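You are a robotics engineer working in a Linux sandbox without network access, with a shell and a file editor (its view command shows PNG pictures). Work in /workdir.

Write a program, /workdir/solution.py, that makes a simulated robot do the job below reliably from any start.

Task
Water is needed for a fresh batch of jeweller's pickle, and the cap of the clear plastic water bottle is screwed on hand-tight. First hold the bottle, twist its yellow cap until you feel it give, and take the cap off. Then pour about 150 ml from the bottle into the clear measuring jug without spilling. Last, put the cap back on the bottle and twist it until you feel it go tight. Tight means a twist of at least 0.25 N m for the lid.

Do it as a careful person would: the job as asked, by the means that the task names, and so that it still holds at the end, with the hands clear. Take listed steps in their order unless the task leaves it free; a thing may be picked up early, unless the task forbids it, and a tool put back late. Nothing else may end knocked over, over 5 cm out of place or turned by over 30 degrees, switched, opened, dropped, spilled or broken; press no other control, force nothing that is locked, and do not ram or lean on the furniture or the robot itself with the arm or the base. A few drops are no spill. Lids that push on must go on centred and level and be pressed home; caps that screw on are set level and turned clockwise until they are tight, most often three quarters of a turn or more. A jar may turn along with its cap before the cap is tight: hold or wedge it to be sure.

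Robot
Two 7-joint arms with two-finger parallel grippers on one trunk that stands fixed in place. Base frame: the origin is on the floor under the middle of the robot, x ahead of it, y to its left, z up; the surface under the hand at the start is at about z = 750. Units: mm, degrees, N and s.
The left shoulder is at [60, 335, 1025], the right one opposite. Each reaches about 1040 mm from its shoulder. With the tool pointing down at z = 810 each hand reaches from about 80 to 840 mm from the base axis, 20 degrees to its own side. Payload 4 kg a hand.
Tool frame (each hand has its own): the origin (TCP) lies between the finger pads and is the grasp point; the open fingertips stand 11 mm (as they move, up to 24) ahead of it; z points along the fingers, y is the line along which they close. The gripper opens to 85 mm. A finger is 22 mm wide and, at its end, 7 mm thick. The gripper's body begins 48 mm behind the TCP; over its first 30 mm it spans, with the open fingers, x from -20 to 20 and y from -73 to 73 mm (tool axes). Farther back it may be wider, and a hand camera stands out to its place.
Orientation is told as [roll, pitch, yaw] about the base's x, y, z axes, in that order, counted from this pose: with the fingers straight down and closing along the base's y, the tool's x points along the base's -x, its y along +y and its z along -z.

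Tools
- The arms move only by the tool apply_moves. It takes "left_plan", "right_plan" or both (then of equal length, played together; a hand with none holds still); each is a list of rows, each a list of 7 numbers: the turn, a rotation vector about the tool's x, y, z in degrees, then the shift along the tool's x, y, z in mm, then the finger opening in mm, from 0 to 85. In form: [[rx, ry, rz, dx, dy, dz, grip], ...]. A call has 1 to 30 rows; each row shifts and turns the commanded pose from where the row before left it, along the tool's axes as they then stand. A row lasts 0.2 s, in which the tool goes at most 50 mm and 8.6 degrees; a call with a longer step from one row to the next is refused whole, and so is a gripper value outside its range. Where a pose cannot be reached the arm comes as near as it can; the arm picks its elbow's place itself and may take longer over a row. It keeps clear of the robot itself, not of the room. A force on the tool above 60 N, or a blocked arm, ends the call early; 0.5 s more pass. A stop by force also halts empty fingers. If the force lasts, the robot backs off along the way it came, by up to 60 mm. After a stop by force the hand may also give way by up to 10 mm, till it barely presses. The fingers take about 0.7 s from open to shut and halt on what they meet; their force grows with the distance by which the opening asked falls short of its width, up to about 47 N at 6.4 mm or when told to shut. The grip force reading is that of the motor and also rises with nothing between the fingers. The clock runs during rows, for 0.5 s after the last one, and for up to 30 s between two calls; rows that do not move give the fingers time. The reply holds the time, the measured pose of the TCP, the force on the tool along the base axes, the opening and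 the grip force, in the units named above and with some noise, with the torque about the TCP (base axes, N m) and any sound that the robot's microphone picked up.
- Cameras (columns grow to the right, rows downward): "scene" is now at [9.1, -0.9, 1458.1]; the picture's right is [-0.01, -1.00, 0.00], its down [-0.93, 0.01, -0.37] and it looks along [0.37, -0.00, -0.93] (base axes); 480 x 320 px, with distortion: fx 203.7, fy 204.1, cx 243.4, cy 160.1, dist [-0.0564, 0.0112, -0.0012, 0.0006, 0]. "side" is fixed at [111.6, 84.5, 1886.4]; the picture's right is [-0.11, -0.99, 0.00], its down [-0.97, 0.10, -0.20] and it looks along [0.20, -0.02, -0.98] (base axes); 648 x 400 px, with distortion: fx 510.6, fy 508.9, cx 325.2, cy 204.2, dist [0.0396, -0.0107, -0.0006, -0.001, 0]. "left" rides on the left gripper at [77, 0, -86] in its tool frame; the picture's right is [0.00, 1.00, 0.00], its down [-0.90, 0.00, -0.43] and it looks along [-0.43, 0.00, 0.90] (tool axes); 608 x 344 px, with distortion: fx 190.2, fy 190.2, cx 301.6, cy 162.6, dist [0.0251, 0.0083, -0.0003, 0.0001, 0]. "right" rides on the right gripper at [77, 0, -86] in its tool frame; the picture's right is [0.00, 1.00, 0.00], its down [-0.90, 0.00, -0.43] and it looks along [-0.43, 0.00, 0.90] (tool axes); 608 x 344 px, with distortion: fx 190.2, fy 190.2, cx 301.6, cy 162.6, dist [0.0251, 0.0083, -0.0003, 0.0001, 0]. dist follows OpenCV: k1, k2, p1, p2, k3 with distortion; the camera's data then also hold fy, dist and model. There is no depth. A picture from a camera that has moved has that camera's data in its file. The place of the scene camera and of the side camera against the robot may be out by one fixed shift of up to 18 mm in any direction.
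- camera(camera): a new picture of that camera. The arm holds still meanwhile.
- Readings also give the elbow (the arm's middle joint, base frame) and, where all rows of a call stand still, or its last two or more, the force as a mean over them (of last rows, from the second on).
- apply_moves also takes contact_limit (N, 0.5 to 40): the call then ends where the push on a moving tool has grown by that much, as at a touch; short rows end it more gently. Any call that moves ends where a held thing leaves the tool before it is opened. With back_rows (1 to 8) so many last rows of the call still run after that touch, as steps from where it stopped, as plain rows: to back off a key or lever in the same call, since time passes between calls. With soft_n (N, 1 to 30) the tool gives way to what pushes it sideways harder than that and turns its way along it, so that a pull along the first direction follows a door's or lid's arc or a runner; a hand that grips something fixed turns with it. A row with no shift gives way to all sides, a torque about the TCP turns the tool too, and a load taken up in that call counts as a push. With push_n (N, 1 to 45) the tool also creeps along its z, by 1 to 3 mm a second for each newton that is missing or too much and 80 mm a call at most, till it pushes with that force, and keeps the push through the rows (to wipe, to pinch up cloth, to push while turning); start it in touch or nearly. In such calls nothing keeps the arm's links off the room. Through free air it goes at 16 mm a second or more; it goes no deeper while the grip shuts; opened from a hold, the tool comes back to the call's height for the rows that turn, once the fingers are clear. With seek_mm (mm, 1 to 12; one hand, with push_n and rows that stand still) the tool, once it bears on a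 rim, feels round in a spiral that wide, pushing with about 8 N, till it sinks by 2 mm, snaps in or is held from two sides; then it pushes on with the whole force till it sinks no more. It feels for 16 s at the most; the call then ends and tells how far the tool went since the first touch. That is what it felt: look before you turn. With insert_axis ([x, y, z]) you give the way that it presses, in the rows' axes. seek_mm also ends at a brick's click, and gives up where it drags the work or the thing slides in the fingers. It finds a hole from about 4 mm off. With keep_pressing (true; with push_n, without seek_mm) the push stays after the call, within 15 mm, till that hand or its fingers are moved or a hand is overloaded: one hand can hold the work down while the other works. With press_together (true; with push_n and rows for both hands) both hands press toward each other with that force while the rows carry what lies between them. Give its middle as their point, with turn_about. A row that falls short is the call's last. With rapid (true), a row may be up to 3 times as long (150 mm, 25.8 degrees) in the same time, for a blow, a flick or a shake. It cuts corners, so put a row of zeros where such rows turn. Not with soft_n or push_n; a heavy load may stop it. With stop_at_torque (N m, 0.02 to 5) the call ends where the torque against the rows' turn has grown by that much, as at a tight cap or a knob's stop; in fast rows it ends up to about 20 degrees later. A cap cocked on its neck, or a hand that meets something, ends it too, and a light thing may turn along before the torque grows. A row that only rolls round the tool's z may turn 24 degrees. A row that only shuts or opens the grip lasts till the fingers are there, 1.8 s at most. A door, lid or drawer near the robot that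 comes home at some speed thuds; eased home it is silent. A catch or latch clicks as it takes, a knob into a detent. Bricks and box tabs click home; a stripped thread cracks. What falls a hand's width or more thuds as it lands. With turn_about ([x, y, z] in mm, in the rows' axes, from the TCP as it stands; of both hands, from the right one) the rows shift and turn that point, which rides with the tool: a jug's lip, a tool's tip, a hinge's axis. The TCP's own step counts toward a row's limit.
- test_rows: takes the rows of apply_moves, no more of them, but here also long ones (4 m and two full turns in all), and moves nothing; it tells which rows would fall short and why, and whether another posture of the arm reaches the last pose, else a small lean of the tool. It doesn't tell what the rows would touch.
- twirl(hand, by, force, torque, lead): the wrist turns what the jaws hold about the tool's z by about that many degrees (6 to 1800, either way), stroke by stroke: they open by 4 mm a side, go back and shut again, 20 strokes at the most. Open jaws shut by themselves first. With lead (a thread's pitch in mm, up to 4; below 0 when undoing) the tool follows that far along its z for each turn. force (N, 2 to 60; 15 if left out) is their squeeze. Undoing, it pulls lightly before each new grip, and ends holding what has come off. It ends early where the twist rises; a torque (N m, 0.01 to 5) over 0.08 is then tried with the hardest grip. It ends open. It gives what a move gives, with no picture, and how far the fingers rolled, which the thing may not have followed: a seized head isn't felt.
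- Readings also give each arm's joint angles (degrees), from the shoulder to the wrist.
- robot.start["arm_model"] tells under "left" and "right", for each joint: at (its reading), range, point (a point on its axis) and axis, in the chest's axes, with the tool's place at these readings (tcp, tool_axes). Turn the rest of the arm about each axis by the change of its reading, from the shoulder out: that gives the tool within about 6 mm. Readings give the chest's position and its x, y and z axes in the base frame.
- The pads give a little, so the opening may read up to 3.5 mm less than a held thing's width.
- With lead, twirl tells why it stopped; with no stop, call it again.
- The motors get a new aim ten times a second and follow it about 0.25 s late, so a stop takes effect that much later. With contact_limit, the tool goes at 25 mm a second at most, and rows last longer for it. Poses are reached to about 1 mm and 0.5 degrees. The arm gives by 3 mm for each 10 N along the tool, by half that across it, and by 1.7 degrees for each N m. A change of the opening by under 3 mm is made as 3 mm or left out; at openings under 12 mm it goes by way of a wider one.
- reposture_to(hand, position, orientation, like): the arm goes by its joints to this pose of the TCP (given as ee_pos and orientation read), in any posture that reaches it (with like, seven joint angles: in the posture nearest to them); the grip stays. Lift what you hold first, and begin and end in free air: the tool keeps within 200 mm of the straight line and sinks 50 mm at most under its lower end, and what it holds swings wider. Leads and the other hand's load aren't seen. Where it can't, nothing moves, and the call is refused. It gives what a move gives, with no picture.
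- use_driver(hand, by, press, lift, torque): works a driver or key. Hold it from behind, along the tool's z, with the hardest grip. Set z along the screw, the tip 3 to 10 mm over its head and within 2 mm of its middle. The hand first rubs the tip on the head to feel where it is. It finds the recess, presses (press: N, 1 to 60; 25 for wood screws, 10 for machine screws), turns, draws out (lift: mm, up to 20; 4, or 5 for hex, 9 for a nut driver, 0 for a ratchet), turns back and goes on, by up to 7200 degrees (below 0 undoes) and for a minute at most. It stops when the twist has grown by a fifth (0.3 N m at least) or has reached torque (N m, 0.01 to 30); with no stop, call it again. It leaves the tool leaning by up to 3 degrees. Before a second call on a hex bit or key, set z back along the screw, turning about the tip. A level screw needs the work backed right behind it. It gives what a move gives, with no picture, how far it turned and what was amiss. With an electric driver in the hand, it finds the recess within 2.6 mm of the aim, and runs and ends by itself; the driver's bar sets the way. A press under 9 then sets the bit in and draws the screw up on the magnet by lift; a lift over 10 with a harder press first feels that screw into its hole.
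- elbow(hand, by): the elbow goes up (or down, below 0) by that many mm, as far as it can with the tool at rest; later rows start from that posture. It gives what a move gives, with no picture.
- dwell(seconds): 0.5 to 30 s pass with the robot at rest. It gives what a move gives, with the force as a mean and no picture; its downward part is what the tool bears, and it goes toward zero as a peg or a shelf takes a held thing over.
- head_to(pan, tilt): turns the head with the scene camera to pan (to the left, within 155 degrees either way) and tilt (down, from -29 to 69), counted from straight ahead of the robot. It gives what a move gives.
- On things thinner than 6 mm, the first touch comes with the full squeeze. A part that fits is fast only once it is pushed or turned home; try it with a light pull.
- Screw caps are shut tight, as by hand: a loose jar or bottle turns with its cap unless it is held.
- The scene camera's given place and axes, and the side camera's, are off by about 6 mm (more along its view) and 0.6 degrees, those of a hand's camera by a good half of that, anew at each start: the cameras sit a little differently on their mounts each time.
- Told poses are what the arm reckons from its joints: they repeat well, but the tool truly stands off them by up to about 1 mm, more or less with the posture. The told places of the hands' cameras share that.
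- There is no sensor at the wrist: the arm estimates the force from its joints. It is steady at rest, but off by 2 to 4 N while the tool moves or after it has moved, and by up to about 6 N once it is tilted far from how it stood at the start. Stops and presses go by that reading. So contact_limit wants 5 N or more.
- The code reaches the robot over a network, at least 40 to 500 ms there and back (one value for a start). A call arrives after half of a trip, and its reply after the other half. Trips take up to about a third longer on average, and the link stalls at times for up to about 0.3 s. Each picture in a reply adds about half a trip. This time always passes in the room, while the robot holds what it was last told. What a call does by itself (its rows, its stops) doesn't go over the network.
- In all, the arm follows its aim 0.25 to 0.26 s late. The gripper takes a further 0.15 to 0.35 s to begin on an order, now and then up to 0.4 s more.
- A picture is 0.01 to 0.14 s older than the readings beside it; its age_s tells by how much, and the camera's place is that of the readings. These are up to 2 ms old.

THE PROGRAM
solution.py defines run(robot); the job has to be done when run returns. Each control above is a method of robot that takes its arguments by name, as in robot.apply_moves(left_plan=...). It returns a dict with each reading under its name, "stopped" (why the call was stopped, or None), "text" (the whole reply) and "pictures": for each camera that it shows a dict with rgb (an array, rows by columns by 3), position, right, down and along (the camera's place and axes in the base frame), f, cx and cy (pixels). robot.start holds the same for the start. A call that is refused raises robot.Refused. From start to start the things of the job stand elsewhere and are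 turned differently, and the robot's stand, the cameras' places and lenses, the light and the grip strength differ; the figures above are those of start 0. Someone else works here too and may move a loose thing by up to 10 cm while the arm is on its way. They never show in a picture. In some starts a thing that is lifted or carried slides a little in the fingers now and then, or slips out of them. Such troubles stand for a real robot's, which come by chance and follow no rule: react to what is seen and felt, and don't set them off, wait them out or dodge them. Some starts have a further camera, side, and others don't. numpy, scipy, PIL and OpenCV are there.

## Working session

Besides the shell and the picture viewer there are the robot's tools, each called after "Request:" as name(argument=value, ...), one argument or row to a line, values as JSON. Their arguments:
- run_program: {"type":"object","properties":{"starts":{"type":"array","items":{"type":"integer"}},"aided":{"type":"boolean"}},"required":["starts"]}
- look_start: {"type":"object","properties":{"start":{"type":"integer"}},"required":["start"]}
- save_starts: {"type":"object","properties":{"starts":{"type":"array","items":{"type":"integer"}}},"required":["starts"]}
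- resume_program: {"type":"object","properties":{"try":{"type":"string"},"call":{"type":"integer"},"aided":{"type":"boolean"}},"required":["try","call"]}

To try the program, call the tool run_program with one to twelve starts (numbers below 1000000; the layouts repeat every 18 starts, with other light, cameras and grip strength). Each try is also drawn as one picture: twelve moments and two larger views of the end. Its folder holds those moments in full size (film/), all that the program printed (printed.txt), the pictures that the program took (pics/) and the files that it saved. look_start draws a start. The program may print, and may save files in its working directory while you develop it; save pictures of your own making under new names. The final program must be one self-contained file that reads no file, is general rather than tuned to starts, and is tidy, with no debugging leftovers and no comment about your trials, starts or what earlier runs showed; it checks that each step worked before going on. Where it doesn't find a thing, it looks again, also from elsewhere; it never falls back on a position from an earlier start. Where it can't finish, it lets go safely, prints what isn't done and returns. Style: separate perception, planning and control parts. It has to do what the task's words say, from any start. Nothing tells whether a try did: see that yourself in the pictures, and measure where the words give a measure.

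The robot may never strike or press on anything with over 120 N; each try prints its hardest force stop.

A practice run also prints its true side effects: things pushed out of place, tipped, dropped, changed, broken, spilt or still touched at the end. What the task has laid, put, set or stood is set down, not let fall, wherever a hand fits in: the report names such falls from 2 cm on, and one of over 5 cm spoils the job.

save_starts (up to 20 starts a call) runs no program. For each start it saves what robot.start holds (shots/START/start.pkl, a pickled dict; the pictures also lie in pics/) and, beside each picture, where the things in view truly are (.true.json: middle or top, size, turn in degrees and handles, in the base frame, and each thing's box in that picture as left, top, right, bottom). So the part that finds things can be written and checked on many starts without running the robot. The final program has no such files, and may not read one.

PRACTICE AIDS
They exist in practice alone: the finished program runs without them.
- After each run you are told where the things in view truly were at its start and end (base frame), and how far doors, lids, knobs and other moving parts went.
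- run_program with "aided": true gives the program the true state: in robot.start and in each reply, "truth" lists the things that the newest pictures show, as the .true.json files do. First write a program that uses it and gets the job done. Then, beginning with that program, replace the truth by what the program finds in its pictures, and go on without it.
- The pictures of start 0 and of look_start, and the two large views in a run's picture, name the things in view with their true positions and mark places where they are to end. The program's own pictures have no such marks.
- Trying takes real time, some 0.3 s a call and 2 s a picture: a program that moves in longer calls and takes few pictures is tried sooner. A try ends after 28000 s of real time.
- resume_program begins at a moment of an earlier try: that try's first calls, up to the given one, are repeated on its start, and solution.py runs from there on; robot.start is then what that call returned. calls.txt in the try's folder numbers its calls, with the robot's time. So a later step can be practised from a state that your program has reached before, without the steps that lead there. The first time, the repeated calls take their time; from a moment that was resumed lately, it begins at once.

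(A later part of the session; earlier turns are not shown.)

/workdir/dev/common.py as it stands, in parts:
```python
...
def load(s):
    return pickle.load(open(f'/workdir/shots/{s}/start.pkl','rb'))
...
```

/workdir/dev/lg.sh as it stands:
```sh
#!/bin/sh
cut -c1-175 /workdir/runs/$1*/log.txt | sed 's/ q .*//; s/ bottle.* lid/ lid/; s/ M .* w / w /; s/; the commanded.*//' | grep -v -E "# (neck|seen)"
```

```bash
cd /workdir; sed -n 1010,1580p src/main.py
```

```text
            if self.jug_marks and support > 0.8 * JUG_SUPPORT:
                return
        raise Trouble("the jug was not found")

    def jug_is_in_place(self):
        """Whether a camera that saw the jug from afar still sees it at the same place."""
        for camera, (place, support) in self.jug_marks.items():
            now = best_jug_place([self.link.look(camera)], place, (5.0, 5.0))[1]
            note("jug check", camera, now, support)
            if now > 0.7 * support:
                return True
        return False

    def sight(self, arm, guess, finder):
        """Measure a place from two rolls of the hand, which cancels the camera's error."""
        places, rolls = [], []
        for wrist in (65.0, -65.0, 65.0, -65.0, 130.0, 0.0, -130.0):
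            arm.hover(guess, LOOK_HEIGHT, wrist)
            place = finder(self.look(arm.side), guess)
            note("seen", arm.side, place)
            if place is None:
                continue
            if distance(place, guess) > 25.0:
                guess, places, rolls = place, [], []
                continue
            roll = arm.pose.rotation[:2, :2]
            if places and abs(np.linalg.det(roll - rolls[-1])) > 1.0:
                error = np.linalg.solve(roll - rolls[-1], place - places[-1])
                note("sighted", arm.side, place - roll @ error, error)
                if np.linalg.norm(error) < 14.0:
                    return place - roll @ error
            places.append(place)
            rolls.append(roll)
        return None

    def find_cap(self, arm, band, spots):
        """The place of the cap, shut on the bottle or loose as the band tells, or None."""
        for sweep in ((), spots, spots[::-1]):
            if sweep:
                self.look_anew(arm, sweep)
            for guess in cap_candidates(self.views, band)[:2]:
                place = self.sight(arm, guess, partial(cap_near, band=band))
                if place is not None:
                    return place
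        return None


class BottleHand(Arm):
    """The left hand: it holds the bottle, reads its water and tips it."""

    def __init__(self, link):
        super().__init__(link, "left")
        self.grip = None  # the pose round the standing bottle, while the hand is there
        self.ring = None  # where the camera sees the neck's ring in a good grip
        self.pouring = None  # set while the bottle is off the table

    @property
    def bottle(self):
        return self.grip.to_base(FOOT_IN_TOOL)[:2]

    @property
    def tilt(self):
        axis = self.pose.rotation @ -FOOT_IN_TOOL / BODY_GRIP_HEIGHT
        return np.degrees(np.arccos(np.clip(axis[2], -1.0, 1.0)))

    def shift_bottle(self, start, end):
        """Carry the shut bottle by its cap, just clear of the table; False if that fails."""
        grip = overhead_pose(self.side, start, CAP_GRIP_HEIGHT, -65.0)
        self.opening = 60.0
        self.swing_to(grip.at_height(LOOK_HEIGHT))
        self.go(grip.shifted(30.0 * UP))
        seen = cap_near(self.look(), start)
        done = (seen is not None and distance(seen, start) < 12.0
                and not self.follow([grip], speed=5.0, contact_limit=10.0)
                and self.shut_on(CAP_WIDTH))
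        if done:
            there = Pose(point(end, CAP_GRIP_HEIGHT), grip.rotation)
            done = not (self.follow([grip.shifted(9.0 * UP)], speed=3.0)
                        or self.follow([there.shifted(9.0 * UP)], speed=15.0))
            self.lower_to(self.aim.at_height(CAP_GRIP_HEIGHT))
        self.jaws(60.0)
        self.rise_to(LOOK_HEIGHT)
        return done

    def take(self, place, azimuth):
        """Grip the bottle from its side; False if it is not at the place."""
        grip = body_grip(place, azimuth)
        self.opening = OPEN
        self.rise_to(TRAVEL_HEIGHT)
        self.swing_to(approach_pose(grip, *APPROACH[0]).at_height(TRAVEL_HEIGHT), flipped=True)
        self.grip = grip
        for back, up in APPROACH:
            self.go(approach_pose(grip, back, up), speed=20.0)
            if not cap_is_at(self.look(), place):
                break
        else:
            if (not self.follow([grip], speed=5.0, contact_limit=10.0)
                    and self.shut_on(BOTTLE_WIDTH)):
                return True
        self.withdraw()
        return False

    def withdraw(self):
        """Let the bottle go, and leave by the way of the approach."""
        if self.grip is not None:
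            self.jaws(OPEN)
            poses = [approach_pose(self.grip, back, up) for back, up in APPROACH[::-1]]
            path = [pose for pose in poses if pose.position[2] > self.pose.position[2] - 2.0]
            self.go(*path, poses[-1].at_height(TRAVEL_HEIGHT), speed=20.0)
            self.grip = None

    def inspect(self):
        """The water in the upright open bottle, if it shows, and the bottle's slide in the hand."""
        for _ in range(3):
            self.rest(5)
            view, pose = self.look(), self.pose
            foot = pose.to_base(FOOT_IN_TOOL)
            offset = band_offset(view, RING, foot)
            if offset is not None:
                if self.ring is None:
                    self.ring = offset @ pose.rotation
                level, contrast = water_level(view, foot + offset)
                note("level", level, contrast, volume_below(level), offset @ pose.rotation - self.ring)
                volume = volume_below(level) if contrast > WATER_CONTRAST else None
                return Inspection(volume, offset @ pose.rotation - self.ring)
        raise Trouble("the bottle's neck is out of sight")

    def regrip(self):
        """Let the bottle stand free, and take it again as it was held at first."""
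        self.jaws(OPEN)
        self.follow([self.grip], speed=3.0, contact_limit=10.0)
        slide = self.inspect().slide + (0.0, 0.0, BODY_GRIP_DRAG)
        shift = point(self.grip.rotation @ slide, 0.0)
        self.grip = self.grip.shifted(shift)
        if (np.linalg.norm(shift) > 30.0 or self.follow([self.grip], speed=3.0, contact_limit=10.0)
                or not self.shut_on(BOTTLE_WIDTH)):
            raise Trouble("the bottle could not be gripped again")
        self.ring = None
        self.inspect()

    def carry(self, *path, speed=20.0):
        """Move the upright bottle; False if it has not stayed in the fingers."""
        return not self.follow(path, speed=speed, spin=4.0) and self.holds(BOTTLE_WIDTH)

    def lift(self, pouring):
        """Bring the bottle upright over the jug; returns what it saw on the way, None at a slip."""
        self.pouring = pouring
        upright = pouring.pose(0.0)
        above = self.grip.at_height(upright.position[2])
        if not (self.carry(self.grip.shifted(10.0 * UP), speed=4.0) and self.carry(above)):
            return None
        seen = self.inspect()
        return [seen, self.inspect()] if self.carry(*carry_path(above, upright)) else None

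    def tip(self, tilt, rate):
        """Tip the bottle over the jug by rate degrees a row."""
        self.go(*self.pouring.path(self.pouring.tilt_of(self.aim), tilt, rate))

    def pour_down_to(self, onset, tilt):
        """Tip gently through the water's onset, creep up to the tilt and let the stream run out."""
        self.tip(onset - 4.0, 1.5)
        self.tip(tilt - 0.7, 0.4)
        lag = tilt - 0.7 - self.tilt
        self.tip(tilt + np.clip(lag, -0.6, 1.0), 0.4)
        self.link.call("dwell", seconds=4.0)
        reached = self.tilt
        note("tilt", tilt, lag, reached)
        self.tip(tilt - 12.0, 2.0)
        self.tip(0.0, 4.0)
        return reached

    def put_down(self):
        """Stand the bottle on its place, and mend the grip if it has slid."""
        if self.pouring is None:
            return
        if self.tilt > 5.0:
            self.tip(0.0, 4.0)
        above, low = self.grip.at_height(self.aim.position[2]), self.grip.shifted(30.0 * UP)
        if self.reading("width") < RING.radius:
            self.jaws(OPEN)
            if not self.is_at(above):
                self.grip, self.pouring = self.aim, None
                raise Trouble("the bottle has slipped out of the fingers")
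        if not self.is_at(above):
            self.go(*carry_path(self.aim, above), speed=20.0, spin=4.0)
        if self.holds(BOTTLE_WIDTH) and above.position[2] > low.position[2]:
            self.carry(low)
        self.follow([self.grip], speed=2.0, contact_limit=8.0)
        self.pouring = None
        if not self.holds(BOTTLE_WIDTH) or self.inspect().has_slid:
            self.regrip()

    def read_volume(self):
        """The water that is left, read with the bottle upright in a good grip."""
        seen = self.inspect()
        if seen.has_slid or seen.volume is None:
            self.put_down()
            seen = self.inspect()
        return seen.volume


class CapHand(Arm):
    """The right hand: it takes the cap off, lays it aside, and screws it on again."""

    STROKE = 130.0
    TIGHTENING_STROKE = 90.0
    GAP = 46.0  # the opening round the cap

    def __init__(self, link):
        super().__init__(link, "right")
        self.aloft = False  # whether it has lifted the cap off the neck or the table
        self.cap_depth = None  # how far ahead of the TCP the camera saw the cap's top before that
        self.upside_down = False  # how the cap looked when it was last held over the neck

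    @property
    def carries_cap(self):
        return self.aloft and self.holds(CAP_WIDTH)

    @property
    def twist(self):
        """The clockwise torque on the cap as both arms feel it, with their offset."""
        return (self.reading("moment")[2] - self.link.readings["left_moment"][2]) / 2

    def screw(self, angle, rate, **limits):
        """Turn the cap along its thread; clockwise is positive."""
        count = int(np.ceil(abs(angle) / rate))
        step = [0.0, 0.0, angle / count, 0.0, 0.0, angle / count * CAP_LEAD / 360.0]
        return self.play([step] * count, **limits)

    def descend(self, pose):
        """Go over a pose and down to it, by feel where things may stand; True if stopped."""
        clear = max(pose.position[2] + 25.0, CLUTTER_HEIGHT)
        path = [pose.at_height(self.aim.position[2]), pose.at_height(clear)]
        return self.follow(path, speed=12.0) or self.follow([pose], speed=5.0, contact_limit=10.0)

    def reach_down(self, poses, opening):
        """Come down from above to the first of the poses that proves to have room."""
        self.opening = opening
        for pose in poses:
            self.swing_to(pose.at_height(LOOK_HEIGHT))
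            self.descend(pose)
            if self.pose.position[2] < pose.position[2] + 4.0:
                return
            self.rise_to(LOOK_HEIGHT, speed=20.0)
        raise Trouble("the fingers find no room at the cap")

    def take(self, *grips):
        """Come down on the cap from above; True if it is then in the fingers."""
        self.reach_down(grips, self.GAP)
        return self.shut_on(CAP_WIDTH)

    def tip_flat(self, place, *starts):
        """Push a cap that stands on its edge over with shut fingers."""
        self.reach_down(starts, 0.0)
        start = self.aim
        end = Pose(point(place, start.position[2]), start.rotation)
        self.follow([end], speed=2.0, contact_limit=10.0)
        self.rise_to(LOOK_HEIGHT, speed=20.0)

    def regrip(self, back, rise=0.0):
        """Let the cap go, roll back and rise as given, and grip it again."""
        self.jaws(self.GAP)
        count = int(abs(back) / 16.0) + 1
        self.play([[0.0, 0.0, back / count, 0.0, 0.0, -rise / count]] * count)
        if not self.shut_on(CAP_WIDTH):
            raise Trouble("the cap is no longer on the neck")

    def take_off(self, place):
        """Twist the cap till it gives, unscrew it stroke by stroke, and lift it off the neck."""
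        if not self.take(overhead_pose(self.side, place, CAP_GRIP_HEIGHT, -self.STROKE / 2)):
            raise Trouble("the cap was not gripped")
        idle = self.twist
        for turned in np.arange(25.0, self.STROKE, 25.0):
            self.screw(-25.0, 2.0)
            note("loosen", turned, self.twist - idle)
            if idle - self.twist < LOOSE_TORQUE:
                break
        else:
            raise Trouble("the cap did not give")
        self.screw(turned - self.STROKE, 8.0)
        for stroke in range(6):
            self.regrip(self.STROKE)
            self.screw(-self.STROKE, 8.0)
            if stroke and self._lifts_off():
                return
        raise Trouble("the cap did not come off")

    def _lifts_off(self):
        """Pull lightly; False if the thread still holds the cap."""
        seat = self.aim
        self.cap_depth = held_cap_depth(self.look(), self.pose)
        stopped = self.follow([seat.shifted(14.0 * UP)], speed=2.0, contact_limit=10.0)
        if stopped and self.holds(CAP_WIDTH):
            self.follow([seat], speed=2.0)
            return False
        self.aloft = True
        return True

    def lay_down(self, rest):
        """Lay the cap on the table; where no table is felt, the hand keeps it."""
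        if not self.descend(rest.shifted(20.0 * UP)) and self.lower_to(rest):
            self.withdraw()
        self.clear_off()

    def pick_up(self, *grips):
        """Take the loose cap and lift it higher than the neck; at a miss, rise again."""
        if not self.take(*grips):
            self.withdraw()
            return
        self.cap_depth = held_cap_depth(self.look(), self.pose)
        self.aloft = True
        raised = self.aim.at_height(CAP_GRIP_HEIGHT + 22.0)
        unwind = min(self.reading("joint angles")[6] + 90.0, 0.0)
        self.follow([raised, raised.rolled(unwind)], speed=12.0)

    def set_on(self, neck):
        """Lower the cap over the neck, and grip it there by its wall alone; False if that fails."""
        above = overhead_pose(self.side, neck, CAP_GRIP_HEIGHT + 22.0, self.STROKE / 2)
        if not self.carries_cap or self.follow([above], speed=12.0):
            return False
        view = self.look()
        depth = held_cap_depth(view, self.pose)
        self.upside_down = depth is not None and held_cap_is_hollow(view, self.pose, depth)
        slide = 0.0 if None in (depth, self.cap_depth) else self.cap_depth - depth
        if slide > CAP_SLIDE_LIMIT:
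            return False
        sunk = CAP_GRIP_HEIGHT + CAP_SUNK - slide
        self.follow([above.at_height(sunk + 6.0)], speed=4.0, contact_limit=6.0)
        self.follow([above.at_height(sunk - 9.0)], speed=1.0, contact_limit=6.0)
        self.rest(4, push_n=5.0)
        note("set on", slide, self.pose.position[2] - sunk)
        on_rim = self.pose.position[2] > sunk - 2.0
        if on_rim and not self.upside_down:
            self.rest(4, push_n=8.0, seek_mm=5.0)
            note("sought", self.pose.position[2] - sunk, self.pose.position - above.position)
            on_rim = self.pose.position[2] > sunk
        if on_rim or not self.carries_cap:
            self.follow([self.aim.at_height(above.position[2])], speed=4.0)
            return False
        self.aloft = False
        if abs(slide) > 2.5:
            self.regrip(0.0, CAP_GRIP_HEIGHT + 2.0 - self.pose.position[2])
        return True

    def turn_over(self, grip):
        """Stand the cap on the mouth, turn it over from the side, and take it from above again."""
        top = self.aim.at_height(CAP_GRIP_HEIGHT + 3.0)
        self.lower_to(top)
        self.withdraw()
        beside = approach_pose(grip, 60.0, 0.0)
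        self.swing_to(beside.at_height(TRAVEL_HEIGHT), flipped=True)
        stopped = self.follow([beside, grip], speed=5.0, contact_limit=10.0)
        if not stopped and self.shut_on(CAP_WIDTH):
            raised = grip.shifted(25.0 * UP)
            roll = np.copysign(90.0, self.reading("joint angles")[6])
            self.follow([raised], speed=4.0)
            self.follow([raised.rolled(roll), raised.rolled(2 * roll)], spin=8.0)
            self.lower_to(self.aim.at_height(CAP_TURN_HEIGHT))
            beside = beside.rolled(2 * roll)
        self.jaws(self.GAP)
        self.go(beside, beside.at_height(TRAVEL_HEIGHT), speed=12.0)
        self.pick_up(top)

    def tighten(self):
        """Screw the cap down till it binds, and binds again at once; returns how far it turned."""
        total, bound = 0.0, False
        for _ in range(10):
            start, bound_before = self.aim, bound
            bound = self.screw(self.TIGHTENING_STROKE, 3.0, stop_at_torque=TIGHT_TORQUE)
            turned = turn_between(start.rotation, self.aim.rotation)[2]
            total += turned
            note("stroke", total, bound)
            if bound and bound_before and turned < 10.0 and self.holds(CAP_WIDTH):
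                return total
            self.regrip(-turned, CAP_GRIP_HEIGHT + 1.0 - self.pose.position[2])
        raise Trouble("the cap did not go tight")

    def withdraw(self):
        self.jaws(self.GAP)
        self.aloft = False
        self.rise_to(LOOK_HEIGHT, speed=20.0)

    def clear_off(self):
        """Rise clear of everything, with open fingers unless they carry the cap."""
        if self.carries_cap:
            self.follow([self.aim.at_height(LOOK_HEIGHT)], speed=12.0)
        elif self.opening != self.GAP or self.pose.position[2] < LOOK_HEIGHT - 5.0:
            self.withdraw()


class Job:
    """The steps of the job."""

    def __init__(self, robot):
        link = Link(robot)
        self.lookout, self.left, self.right = Lookout(link), BottleHand(link), CapHand(link)
        self.home = None  # where the bottle stood before a hand moved it
        self.cap = None  # where the loose cap was last laid or seen

    def hold_bottle(self):
        """Grip the bottle from its side, after moving it to where there is room if need be."""
        self.lookout.find_jug(self.right)
        for retry in range(5):
            if retry:
                self.left.rise_to(TRAVEL_HEIGHT)
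                self.lookout.look_anew(self.left, BOTTLE_SPOTS)
            bottle = self.lookout.find_cap(self.left, CAP, BOTTLE_SPOTS)
            if bottle is None:
                raise Trouble("the bottle was not found")
            plan = plan_work_place(TableMap(self.lookout.views, bottle), bottle, self.lookout.jug)
            note("work place", plan)
            if plan is not None:
                place, azimuth = plan
                if distance(place, bottle) > 1.0:
                    self.home = bottle
                    shifted = self.left.shift_bottle(bottle, place)
                    place = self.lookout.sight(self.left, place, cap_near) if shifted else None
                if place is not None and self.left.take(place, azimuth):
                    if self.home is None:
                        self.home = place
                    return
        raise Trouble("the bottle could not be gripped")

    def map_table(self):
        """The table's map for the right hand, while the left one holds the standing bottle."""
        table = TableMap(self.lookout.views, self.left.bottle)
        return add_work_place(table, self.left.grip, self.lookout.jug)

    def lay_cap_aside(self):
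        """Lay the cap on the table; where there is no room, the hand keeps it."""
        if self.right.carries_cap:
            rest = plan_cap_rest(self.map_table(), self.left.bottle, self.right.pose.rotation)
            note("cap rest", rest and rest.position)
            if rest is not None:
                self.cap = rest.position[:2]
                self.right.lay_down(rest)
        self.right.clear_off()

    def fetch_cap(self):
        """Pick the loose cap up from where it now lies; one on its edge is only laid flat."""
        guess = self.left.bottle if self.cap is None else self.cap
        place = self.lookout.sight(self.right, guess, partial(cap_near, band=LOOSE_CAP))
        if place is None:
            self.lookout.look_anew(self.right, CAP_SPOTS[:1])
            place = self.lookout.find_cap(self.right, LOOSE_CAP, CAP_SPOTS)
        if place is None:
            raise Trouble("the cap was not found")
        self.cap, table = place, self.map_table()
        azimuth = standing_cap_azimuth(self.lookout.views[-2:], place)
        if azimuth is None:
            self.right.pick_up(*plan_cap_pick(table, place))
        else:
            self.right.tip_flat(place, *plan_cap_push(table, place, azimuth))

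    def uncap(self):
        """Hold the bottle, take its cap off and lay it aside."""
        self.hold_bottle()
        cap = self.lookout.sight(self.right, self.left.bottle, cap_near)
        if cap is None:
            raise Trouble("the right hand did not find the cap")
        self.right.take_off(cap)
        self.lay_cap_aside()

    def bring_over_jug(self):
        """Have the bottle over the jug in a safe grip; returns what was seen of it on the way."""
        if not self.lookout.jug_is_in_place():
            self.left.put_down()
            self.lookout.views = []
            self.lookout.find_jug(self.right)
        if self.left.pouring is not None:
            return []
        for tolerance in BOTTLE_SLIDE_LIMITS:
            seen = self.left.lift(plan_pouring(self.lookout.jug))
            if seen and np.linalg.norm(seen[-1].slide) < tolerance:
                return seen
            self.left.put_down()
        raise Trouble("the bottle keeps slipping in the fingers")

    def pour(self):
        """Pour most of the dose, learn from it how the bottle pours, then pour the rest."""
        self.park_right()
        seen = [self.left.inspect(), *self.bring_over_jug()]
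        volumes = [each.volume for each in seen if each.volume and not each.has_slid]
        if not volumes:
            raise Trouble("the water's level was not seen")
        dosing = Dosing(np.median(volumes))
        for _ in range(6):
            self.bring_over_jug()
            onset, tilt = dosing.next_tilts()
            self.left.tip(onset - 15.0, 4.0)
            if not self.lookout.jug_is_in_place():
                continue
            reached = self.left.pour_down_to(onset, tilt)
            dosing.learn(reached, self.left.read_volume())
            note("poured", dosing.poured, "corr", dosing.lags[-1])
            if dosing.poured > DOSE - DOSE_TOLERANCE:
                break
        if abs(dosing.poured - DOSE) > 3.0 * DOSE_TOLERANCE:
            raise Trouble(f"{dosing.poured:.0f} ml were poured")
        print(f"Poured about {dosing.poured:.0f} ml.")

    def recap(self):
        """Stand the bottle down, and screw the cap on; a cap that is cocked is set on anew."""
        self.left.put_down()
        if not self.left.holds(BOTTLE_WIDTH):
            raise Trouble("the bottle is not held")
        for _ in range(8):
            neck = self.lookout.sight(self.right, self.left.bottle, neck_near)
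            if neck is None:
                raise Trouble("the bottle's neck was not found")
            if not self.right.carries_cap:
                self.fetch_cap()
            if self.right.set_on(neck):
                with suppress(Trouble):
                    turned = self.right.tighten()
                    if turned > LEAST_TURN:
                        print(f"The cap went tight after {turned:.0f} degrees.")
                        return
                self.right.withdraw()
                with suppress(Trouble):
                    self.right.take_off(neck)
            if self.right.carries_cap and self.right.upside_down:
                self.right.turn_over(plan_cap_turn(self.map_table(), neck))
            else:
                self.lay_cap_aside()
        raise Trouble("the cap did not go on straight")

    def let_go(self):
        """Set down what the hands hold, and take them away."""
        for step in (self.left.put_down, self.lay_cap_aside, self.park_right, self.left.withdraw):
            with suppress(Trouble):
                step()

    def park_right(self):
        if self.lookout.jug is not None:
            self.right.swing_to(standby_pose(self.lookout.jug))

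    def put_back(self, place):
        """Return the shut bottle to where it stood, if it was moved far."""
        if distance(place, self.home) > 40.0:
            with suppress(Trouble):
                place = self.lookout.sight(self.left, place, cap_near)
                if place is not None:
                    self.left.shift_bottle(place, self.home)


def attempt(step, what):
    """Do a step; where it fails, tell what is left undone."""
    try:
        step()
    except Trouble as trouble:
        print(f"Not done: {what} ({trouble})")
        return False
    return True


def run(robot):
    job = Job(robot)
    shut_at = None
    if attempt(job.uncap, "taking the cap off, pouring and capping"):
        attempt(job.pour, "pouring the water")
        if attempt(job.recap, "screwing the cap on"):
            shut_at = job.left.bottle
    job.let_go()
    if shut_at is not None:
        job.put_back(shut_at)
```

Request:
resume_program(
  try="036_start1061",
  call=90,
  aided=true,
)

```text
start 1061: the program ran to its end; ended at 386 s after 56 calls; force stops 0; side effects: none; picture: runs/038_start1061/film.png
truly, at the start (base frame, mm): water bottle middle [392.0, 223.0, 856.0], turned -104.0 degrees; measuring jug middle [376.0, -318.0, 822.0], turned -94.0 degrees; lid middle [392.0, 223.0, 960.0], turned -104.0 degrees; butane can middle [404.0, 400.0, 833.0], turned 90.0 degrees; torch igniter button middle [665.0, 275.0, 897.0], slid to -0.0 (shut 0.0, open 5.0); torch gas knob middle [665.0, 300.0, 875.0], turned to 0.0 degrees (shut 0.0, open 120.0); lilac case lid middle [522.0, 104.0, 822.0], turned to -0.0 degrees (shut 0.0, open 105.0); steel heat shield middle [539.0, -45.0, 785.0], turned 90.0 degrees
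truly, at the end (base frame, mm): water bottle middle [373.0, 194.0, 856.0], turned -105.0 degrees; measuring jug middle [376.0, -318.0, 822.0], turned -94.0 degrees; bench lamp middle [610.0, -526.0, 985.0], turned 90.0 degrees; brush pot middle [510.0, -430.0, 792.0], turned 90.0 degrees; butane can middle [404.0, 400.0, 833.0], turned 90.0 degrees; lamp button middle [564.0, -566.0, 776.0], slid to -0.0 (shut 0.0, open 3.0); torch igniter button middle [665.0, 275.0, 897.0], slid to -0.0 (shut 0.0, open 5.0); flux brush middle [484.0, -289.0, 753.0], turned 94.0 degrees; lilac case lid middle [522.0, 104.0, 822.0], turned to -0.0 degrees (shut 0.0, open 105.0); torch gas knob middle [665.0, 300.0, 875.0], turned to 0.0 degrees (shut 0.0, open 120.0); lid middle [348.0, 118.0, 756.0], turned -136.0 degrees; flux dish middle [570.0, -300.0, 760.0], turned 90.0 degrees; ring cone middle [424.0, 500.0, 789.0], turned 90.0 degrees; bench lamp plug middle [550.0, -868.0, 900.0], turned -180.0 degrees; lilac case middle [521.0, 104.0, 784.0], turned 90.0 degrees
truly, parts that move: torch igniter button slides from 0 (shut) to 5 (open) mm: -0 at the start, -0 to -0 on the way, -0 at the end; torch gas knob turns from 0 (shut) to 120 (open) degrees: 0 at the start, 0 to 0 on the way, 0 at the end; lilac case lid turns from 0 (shut) to 105 (open) degrees: -0 at the start, -0 to -0 on the way, -0 at the end; third hand swivel turns from -80 (shut) to 80 (open) degrees: 0 at the start, 0 to 0 on the way, 0 at the end; third hand arm turns from -25 (shut) to 50 (open) degrees: 0 at the start, 0 to 0 on the way, 0 at the end; lamp button slides from 0 (shut) to 3 (open) mm: -0 at the start, -0 to -0 on the way, -0 at the end
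Not done: cap (the fingers find no room at the cap)
```

```bash
cd /workdir; sh dev/lg.sh 038; ls runs/038_start1061 runs/038_start1061/pics; tail -60 runs/038_start1061/calls.txt | cut -c1-200
```

```text
1 cam scene lid 344 108 766 y172 t90
2 cam right lid 344 108 766 y172 t90
3 R repos  t=202 p 371.1 191.7 1050 o 0 0.1 -55.9 F -0.7 -1 -0.8 w 39.9
4 cam right lid 344 108 766 y172 t90
5 R repos  t=209 p 370.3 192.4 1050.3 o -0.2 -0.1 174.2 F -0.7 0.9 -0.6 w 39.9
6 cam right lid 344 108 766 y172 t90
      # sighted right [372.1 191.5] [2.4 -1.7]
7 R repos  t=217 p 340.3 104.8 1050 o 0.2 0 -57.8 F 0.8 1.1 -1.2 w 39.9
8 cam right lid 344 108 766 y172 t90
9 R repos  t=224 p 340.2 104.5 1049.8 o -0.2 0 172.3 F 1.7 3.2 -1.8 w 39.9
10 cam right lid 344 108 766 y172 t90
      # sighted right [345.4 107.6] [0.2 -3.4]
      # slim 0.539 78.0
11 R repos  t=229 p 339.4 78.4 1050.4 o 0.1 -0.1 90.1 F 1.6 -0.6 -1.5 w 39.9
12 R apply16  t=233 p 339.1 78 880.5 o 0.1 -0.1 90.1 F 1.7 0.1 0.3 w 0
13 R apply17 contact=10 t=237 p 339 78.3 797.2 o 0.2 -0.1 90.1 F 0.4 1 -1 w 0
14 R apply16 contact=10 t=241 p 345.9 106.3 796.8 o 0.2 -0.1 90.1 F 1.3 0 -1.3 w 0
15 R apply13  t=244 p 345.7 106.9 1051.3 o 0 -0.1 90.1 F 1 0.1 -1.3 w 0
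16 R apply1  t=246 p 345.9 106.8 1051.1 o 0.1 -0.1 90.1 F 0.8 0 -0.9 w 45.5
17 R repos  t=257 p 370.1 191.8 1049.7 o 0 -0.1 -55.8 F 1.2 1.6 -0.2 w 45.5
18 cam right lid 348 118 756 y-136 t0
19 R repos  t=265 p 370.1 192.3 1050.2 o 0 -0.2 174.2 F 0.3 1.1 -1.3 w 45.5
20 cam right lid 348 118 756 y-136 t0
      # sighted right [372.2 191.7] [2.2 -1.8]
21 R repos  t=272 p 345.8 106.8 1050.2 o 0.2 0 -57.8 F 0.1 0.3 -1.4 w 45.5
22 cam right lid 348 118 756 y-136 t0
23 R repos  t=280 p 345.7 107.3 1050.2 o -0.3 0 172 F 1.1 1.6 -0.6 w 45.5
24 cam right lid 348 118 756 y-136 t0
      # sighted right [348.5 118.2] [2.5 -2.9]
      # slim 0.945 81.0
25 R repos  t=285 p 348.2 118.3 1049.9 o 0.1 0.1 90.3 F 0.3 0.8 0.1 w 45.5
26 R apply16  t=289 p 348.4 117.6 880 o 0.1 0.1 89.8 F 0.1 1.7 -0.1 w 45.5
27 R apply22 contact=10 t=293 p 347.7 117.4 813 o -0.3 -0.9 90 F 0.4 -2.2 1.1 w 45.5
      >> stopped in row 17 (right hand): the force on the tool changed by as much as was asked
28 R apply12  t=296 p 349.1 121.5 1048.3 o -0.1 -0.1 90 F -1.1 -0.1 -1.8 w 45.5
29 R apply1  t=296 p 348.6 117.5 1050 o -0.1 -0.6 90 F 0.6 -0.2 -1.5 w 45.5
30 R repos  t=299 p 348.6 117.8 1050.2 o -0.1 0 135 F 1.1 0.2 1.1 w 45.5
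31 R apply16  t=303 p 348.7 118.1 880.8 o -0.1 0 135 F 0 -1 -0.5 w 45.5
32 R apply22 contact=10 t=305 p 348.5 117.7 865.7 o -0.2 -0.1 135 F 1.3 1.3 -0.8 w 45.5
      >> stopped in row 5 (right hand): the force on the tool changed by as much as was asked
33 R apply10  t=307 p 348.9 118.9 1050 o -0.2 0 135 F 1.3 0 -1.5 w 45.5
34 R repos  t=317 p 348.4 117.9 1049.7 o 0.1 -0.1 -44.8 F 0.2 0 -1.2 w 45.5
35 R apply16  t=321 p 348 118.2 880.8 o 0 -0.1 -44.8 F 0.4 0.5 -2.2 w 45.5
36 R apply22 contact=10 t=322 p 348.6 117.7 863.4 o 0.2 0 -44.9 F 0.5 -0.1 -0.9 w 45.5
      >> stopped in row 6 (right hand): the force on the tool changed by as much as was asked
37 R apply10  t=325 p 349.2 118.7 1050.1 o 0.1 -0.1 -44.8 F 1.9 0.6 -1.1 w 45.5
38 R repos  t=328 p 348.5 118.4 1050.3 o 0.2 -0.1 -0.3 F 1 0 -1.4 w 45.5
39 R apply16  t=332 p 348.3 117.7 880.4 o 0 0 0.2 F 1.4 1.1 -0.7 w 45.5
40 R apply22 contact=10 t=333 p 348.1 117.8 871.2 o 0.2 0 0.3 F -0.2 1.1 1.3 w 45.5
      >> stopped in row 4 (right hand): the force on the tool changed by as much as was asked
41 R apply9  t=336 p 347.9 118.8 1050.3 o 0.1 0 0.2 F 1 1.7 -1.6 w 45.5
42 R repos  t=341 p 348.7 118.1 1050.1 o -0.2 0 -90.2 F -0.7 -0.3 -2 w 45.5
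43 R apply16  t=345 p 348.4 117.9 880.6 o -0.2 0 -90.1 F 0.9 0.4 -1.8 w 45.5
44 R apply22 contact=10 t=348 p 346.7 121.7 833.7 o 0.8 1.2 -89.1 F 1.7 -0.1 -1.9 w 45.5
      >> stopped in row 12 (right hand): the force on the tool changed by as much as was asked
45 R apply11  t=350 p 346.9 121.9 1049.9 o 0.7 1.1 -89.2 F -0.2 -1.3 -1.1 w 45.5
46 R repos  t=356 p 348.4 117.9 1049.8 o -0.1 0.2 -179.8 F -0.6 1 -1.4 w 45.5
47 R apply16  t=359 p 348.5 117.3 880.4 o 0 0 179.8 F 0.7 0 -0.3 w 45.5
48 R apply22 contact=10 t=361 p 348.5 118.4 871.4 o -0.1 0.1 179.9 F 2.1 0.2 0.6 w 45.5
      >> stopped in row 4 (right hand): the force on the tool changed by as much as was asked
49 R apply9  t=363 p 348.1 118.2 1049.6 o 0 0.1 179.8 F 1.4 1.1 -1.6 w 45.5
50 R repos  t=366 p 347.8 118.4 1050.1 o 0.2 0 -135.3 F 1 -0.6 0.3 w 45.5
51 R apply16  t=370 p 348.6 118.3 879.9 o 0.2 -0.1 -135.3 F 0.1 1.3 -1.2 w 45.5
52 R apply22 contact=10 t=374 p 349.8 121.1 821.7 o -0.3 1.3 -135.3 F 0.3 -0.4 -2.2 w 45.5
      >> stopped in row 15 (right hand): the force on the tool changed by as much as was asked
53 R apply12  t=376 p 349.6 121.6 1050.5 o -0.2 1.3 -135.3 F -0.2 1.2 -1.8 w 45.5
54 R repos  t=381 p 376.7 -492.4 1080.1 o -0.2 0.1 -179.7 F 1.6 2.2 -2 w 45.5
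55 L apply1  t=382 p 373.3 195.1 864.2 o 2.5 74.9 107.6 F -2.9 -2.4 1.6 w 85
56 L apply18  t=386 p 342.8 298.6 1130.1 o 0.4 74.8 105.2 F -1 -2.3 -0.1 w 85
runs/038_start1061:
calls.txt
film
film.png
log.txt
pics
printed.txt
rec.json
solution.py

runs/038_start1061/pics:
117_right.json
117_right.png
118_scene.json
118_scene.png
119_right.json
119_right.png
121_right.json
121_right.png
123_right.json
123_right.png
126_right.json
126_right.png
128_right.json
128_right.png
139_right.json
139_right.png
141_right.json
141_right.png
144_right.json
144_right.png
146_right.json
146_right.png
87 197.1 s camera
88 197.2 s camera
89 201.2 s reposture_to
90 200.7 s camera
91 200.8 s camera
92 200.8 s camera
93 201.6 s reposture_to
94 201.7 s camera
95 209.2 s reposture_to
96 209.2 s camera
97 216.6 s reposture_to
98 216.7 s camera
99 224.0 s reposture_to
100 224.1 s camera
101 229.2 s reposture_to
102 233.4 s apply_moves
103 237.3 s apply_moves
104 241.1 s apply_moves
105 244.3 s apply_moves
106 245.8 s apply_moves
107 257.2 s reposture_to
108 257.2 s camera
109 264.7 s reposture_to
110 264.7 s camera
111 272.1 s reposture_to
112 272.2 s camera
113 279.5 s reposture_to
114 279.5 s camera
115 285.0 s reposture_to
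116 288.7 s apply_moves
117 292.6 s apply_moves
118 295.6 s apply_moves
119 296.3 s apply_moves
120 299.3 s reposture_to
121 303.0 s apply_moves
122 304.7 s apply_moves
123 307.2 s apply_moves
124 317.0 s reposture_to
125 320.7 s apply_moves
126 322.4 s apply_moves
127 325.1 s apply_moves
128 328.1 s reposture_to
129 331.9 s apply_moves
130 333.2 s apply_moves
131 335.6 s apply_moves
132 340.9 s reposture_to
133 344.6 s apply_moves
134 347.7 s apply_moves
135 350.4 s apply_moves
136 355.7 s reposture_to
137 359.4 s apply_moves
138 360.8 s apply_moves
139 363.2 s apply_moves
140 366.2 s reposture_to
141 369.9 s apply_moves
142 373.5 s apply_moves
143 376.4 s apply_moves
144 380.8 s reposture_to
145 382.2 s apply_moves
146 386.4 s apply_moves
```

View /workdir/runs/038_start1061/film.png

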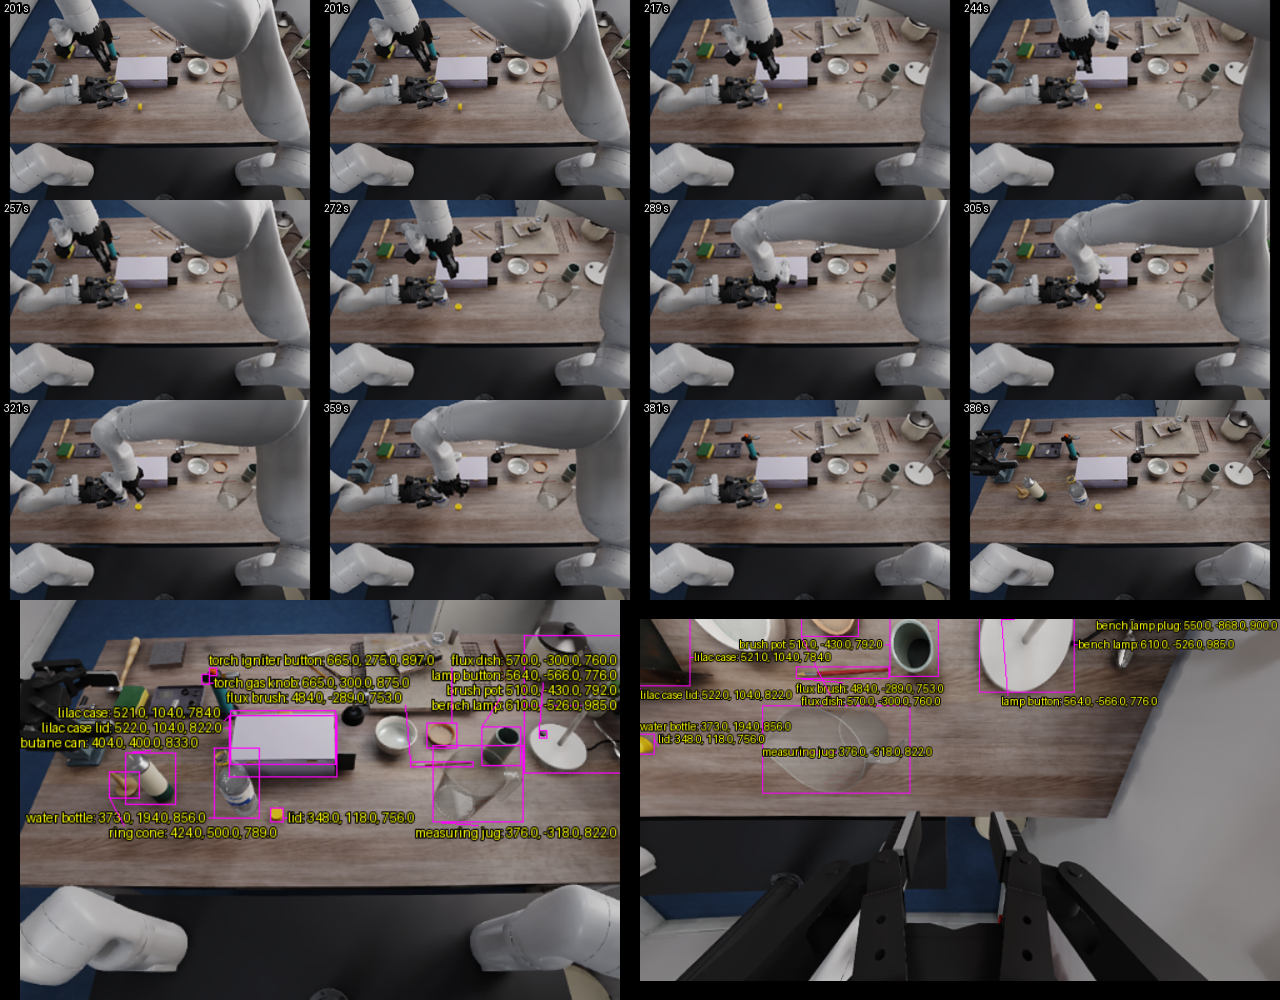

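```bash
cd /workdir; cp src/main.py dev/main_038.py; python3 - <<'E'
import pickle,glob
s=pickle.load(open(sorted(glob.glob('shots/*/start.pkl'))[0],'rb'))
m=s['arm_model']['right']
print(m.keys() if isinstance(m,dict) else type(m))
for j in (m['joints'] if 'joints' in m else m): print(j['range'] if isinstance(j,dict) else j)
E
cat dev/ed.py; cat dev/maps.py | head -40; cat dev/rest.py | head -50
```

```text
dict_keys(['at', 'range', 'point', 'axis', 'slides', 'tcp', 'tool_axes'])
at
range
point
axis
slides
tcp
tool_axes
s=open('/workdir/src/main.py').read()
def rep(a,b):
    global s
    assert s.count(a)>=1,a
    s=s.replace(a,b)
def between(a,b,new):
    global s
    i=s.index(a); j=s.index(b,i); s=s[:i]+new+s[j:]
def save(): open('/workdir/src/main.py','w').write(s)
from lv2 import *
def setup(d):
    fs=sorted(glob.glob(d+'/pics/*.png'),key=lambda f:int(os.path.basename(f).split('_')[0]))
    views=[];names=[];rot=None;grip=None
    for f in fs:
        v=view(f); cam=os.path.basename(f)[:-4].split('_')[1]
        if cam in('left','right'):
            p=hand_pose(v)
            if rot is None and cam=='right' and abs(p.position[2]-980)<8: rot=p.rotation; continue
            if rot is not None and cam=='left': grip=p; break
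            if p.position[2]<1040 or p.rotation[2,2]>-0.9: continue
        if rot is None: views.append(v); names.append(os.path.basename(f)[:-4])
    return views,names,rot,grip,grip.to_base(M.FOOT_IN_TOOL)[:2]
def seeds_of(place):
    P=M.TableMap.CORNER+5*M.grid(np.arange(180),np.arange(310)); return P[M.distance(P,place)<170]
if __name__=='__main__':
    d=glob.glob('/workdir/runs/02[01]_start'+sys.argv[1])[0]
    views,names,rot,grip,bottle=setup(d); ims=[]
    for v,n in zip(views,names):
        b=v.bare_table(seeds_of(bottle))>0.5
        im=show(v.rgb,1,n); im[b]=(im[b]*0.6+np.array([0,100,0])).astype(np.uint8)
        ims.append(cv2.resize(im,(470,270),interpolation=cv2.INTER_AREA))
    tile(ims,4)
from lv2 import *
ims=[]
for d in sorted(glob.glob('/workdir/runs/01[89]_*')+glob.glob('/workdir/runs/020_*')):
    fs=sorted(glob.glob(d+'/pics/*.png'),key=lambda f:int(os.path.basename(f).split('_')[0]))
    views=[];rot=None;grip=None
    for f in fs:
        v=view(f); cam=os.path.basename(f)[:-4].split('_')[1]
        if cam in('left','right'):
            p=hand_pose(v)
            if rot is None and cam=='right' and abs(p.position[2]-980)<8: rot=p.rotation@M.turn(M.UP,0); continue
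            if rot is not None and cam=='left': grip=p; break
            if p.position[2]<1040 or p.rotation[2,2]>-0.9: continue
        if rot is None: views.append(v)
    bottle=grip.to_base(M.FOOT_IN_TOOL)[:2]
    jug,_=M.best_jug_place(views[:7],*M.JUG_AREA)
    t=M.add_work_place(M.TableMap(views,bottle),grip,jug)
    res=[]
    for m in (-1e4,190.):
        M.CAP_EDGE_MARGIN=m; r=M.plan_cap_rest(t,bottle,rot); res.append(r)
    if res[0] is None: print(d[-4:],None,res[1]); continue
    a,b=res[0].position[:2],res[1].position[:2]
    def room(p):
        radii=np.arange(0,81.,10); return 10*np.cumprod(t.is_bare(p+radii[:,None,None]*M.CIRCLE[:,:2]).all(-1)).sum()-10
    print(d[-4:],'front',t.front,'old',a.round(),'edge %.0f room %d'%(a[0]-t.front,room(a)),'new',b.round(),'edge %.0f room %d'%(b[0]-t.front,room(b)),'dist %.0f jug %.0f'%(M.distance(b,bottle),M.distance(b,jug)))
    if '020_' in d or d[-4:] in ('1008','1009','1010','1011','1012','1013'):
        v=view([f for f in fs if 'scene' in f][1]); im=show(v.rgb,1,d[-4:])
        for p,c in((a,(255,0,0)),(b,(0,255,0))): cv2.circle(im,tuple(int(x) for x in v.project(M.point(p,750))),4,c,-1)
        cv2.circle(im,tuple(int(x) for x in v.project(M.point(bottle,750))),9,(0,255,255),1)
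        ims.append(im[40:250,80:400].copy()); cv2.putText(ims[-1],d[-4:],(4,14),0,0.45,(255,255,0),1)
tile(ims,6)
```

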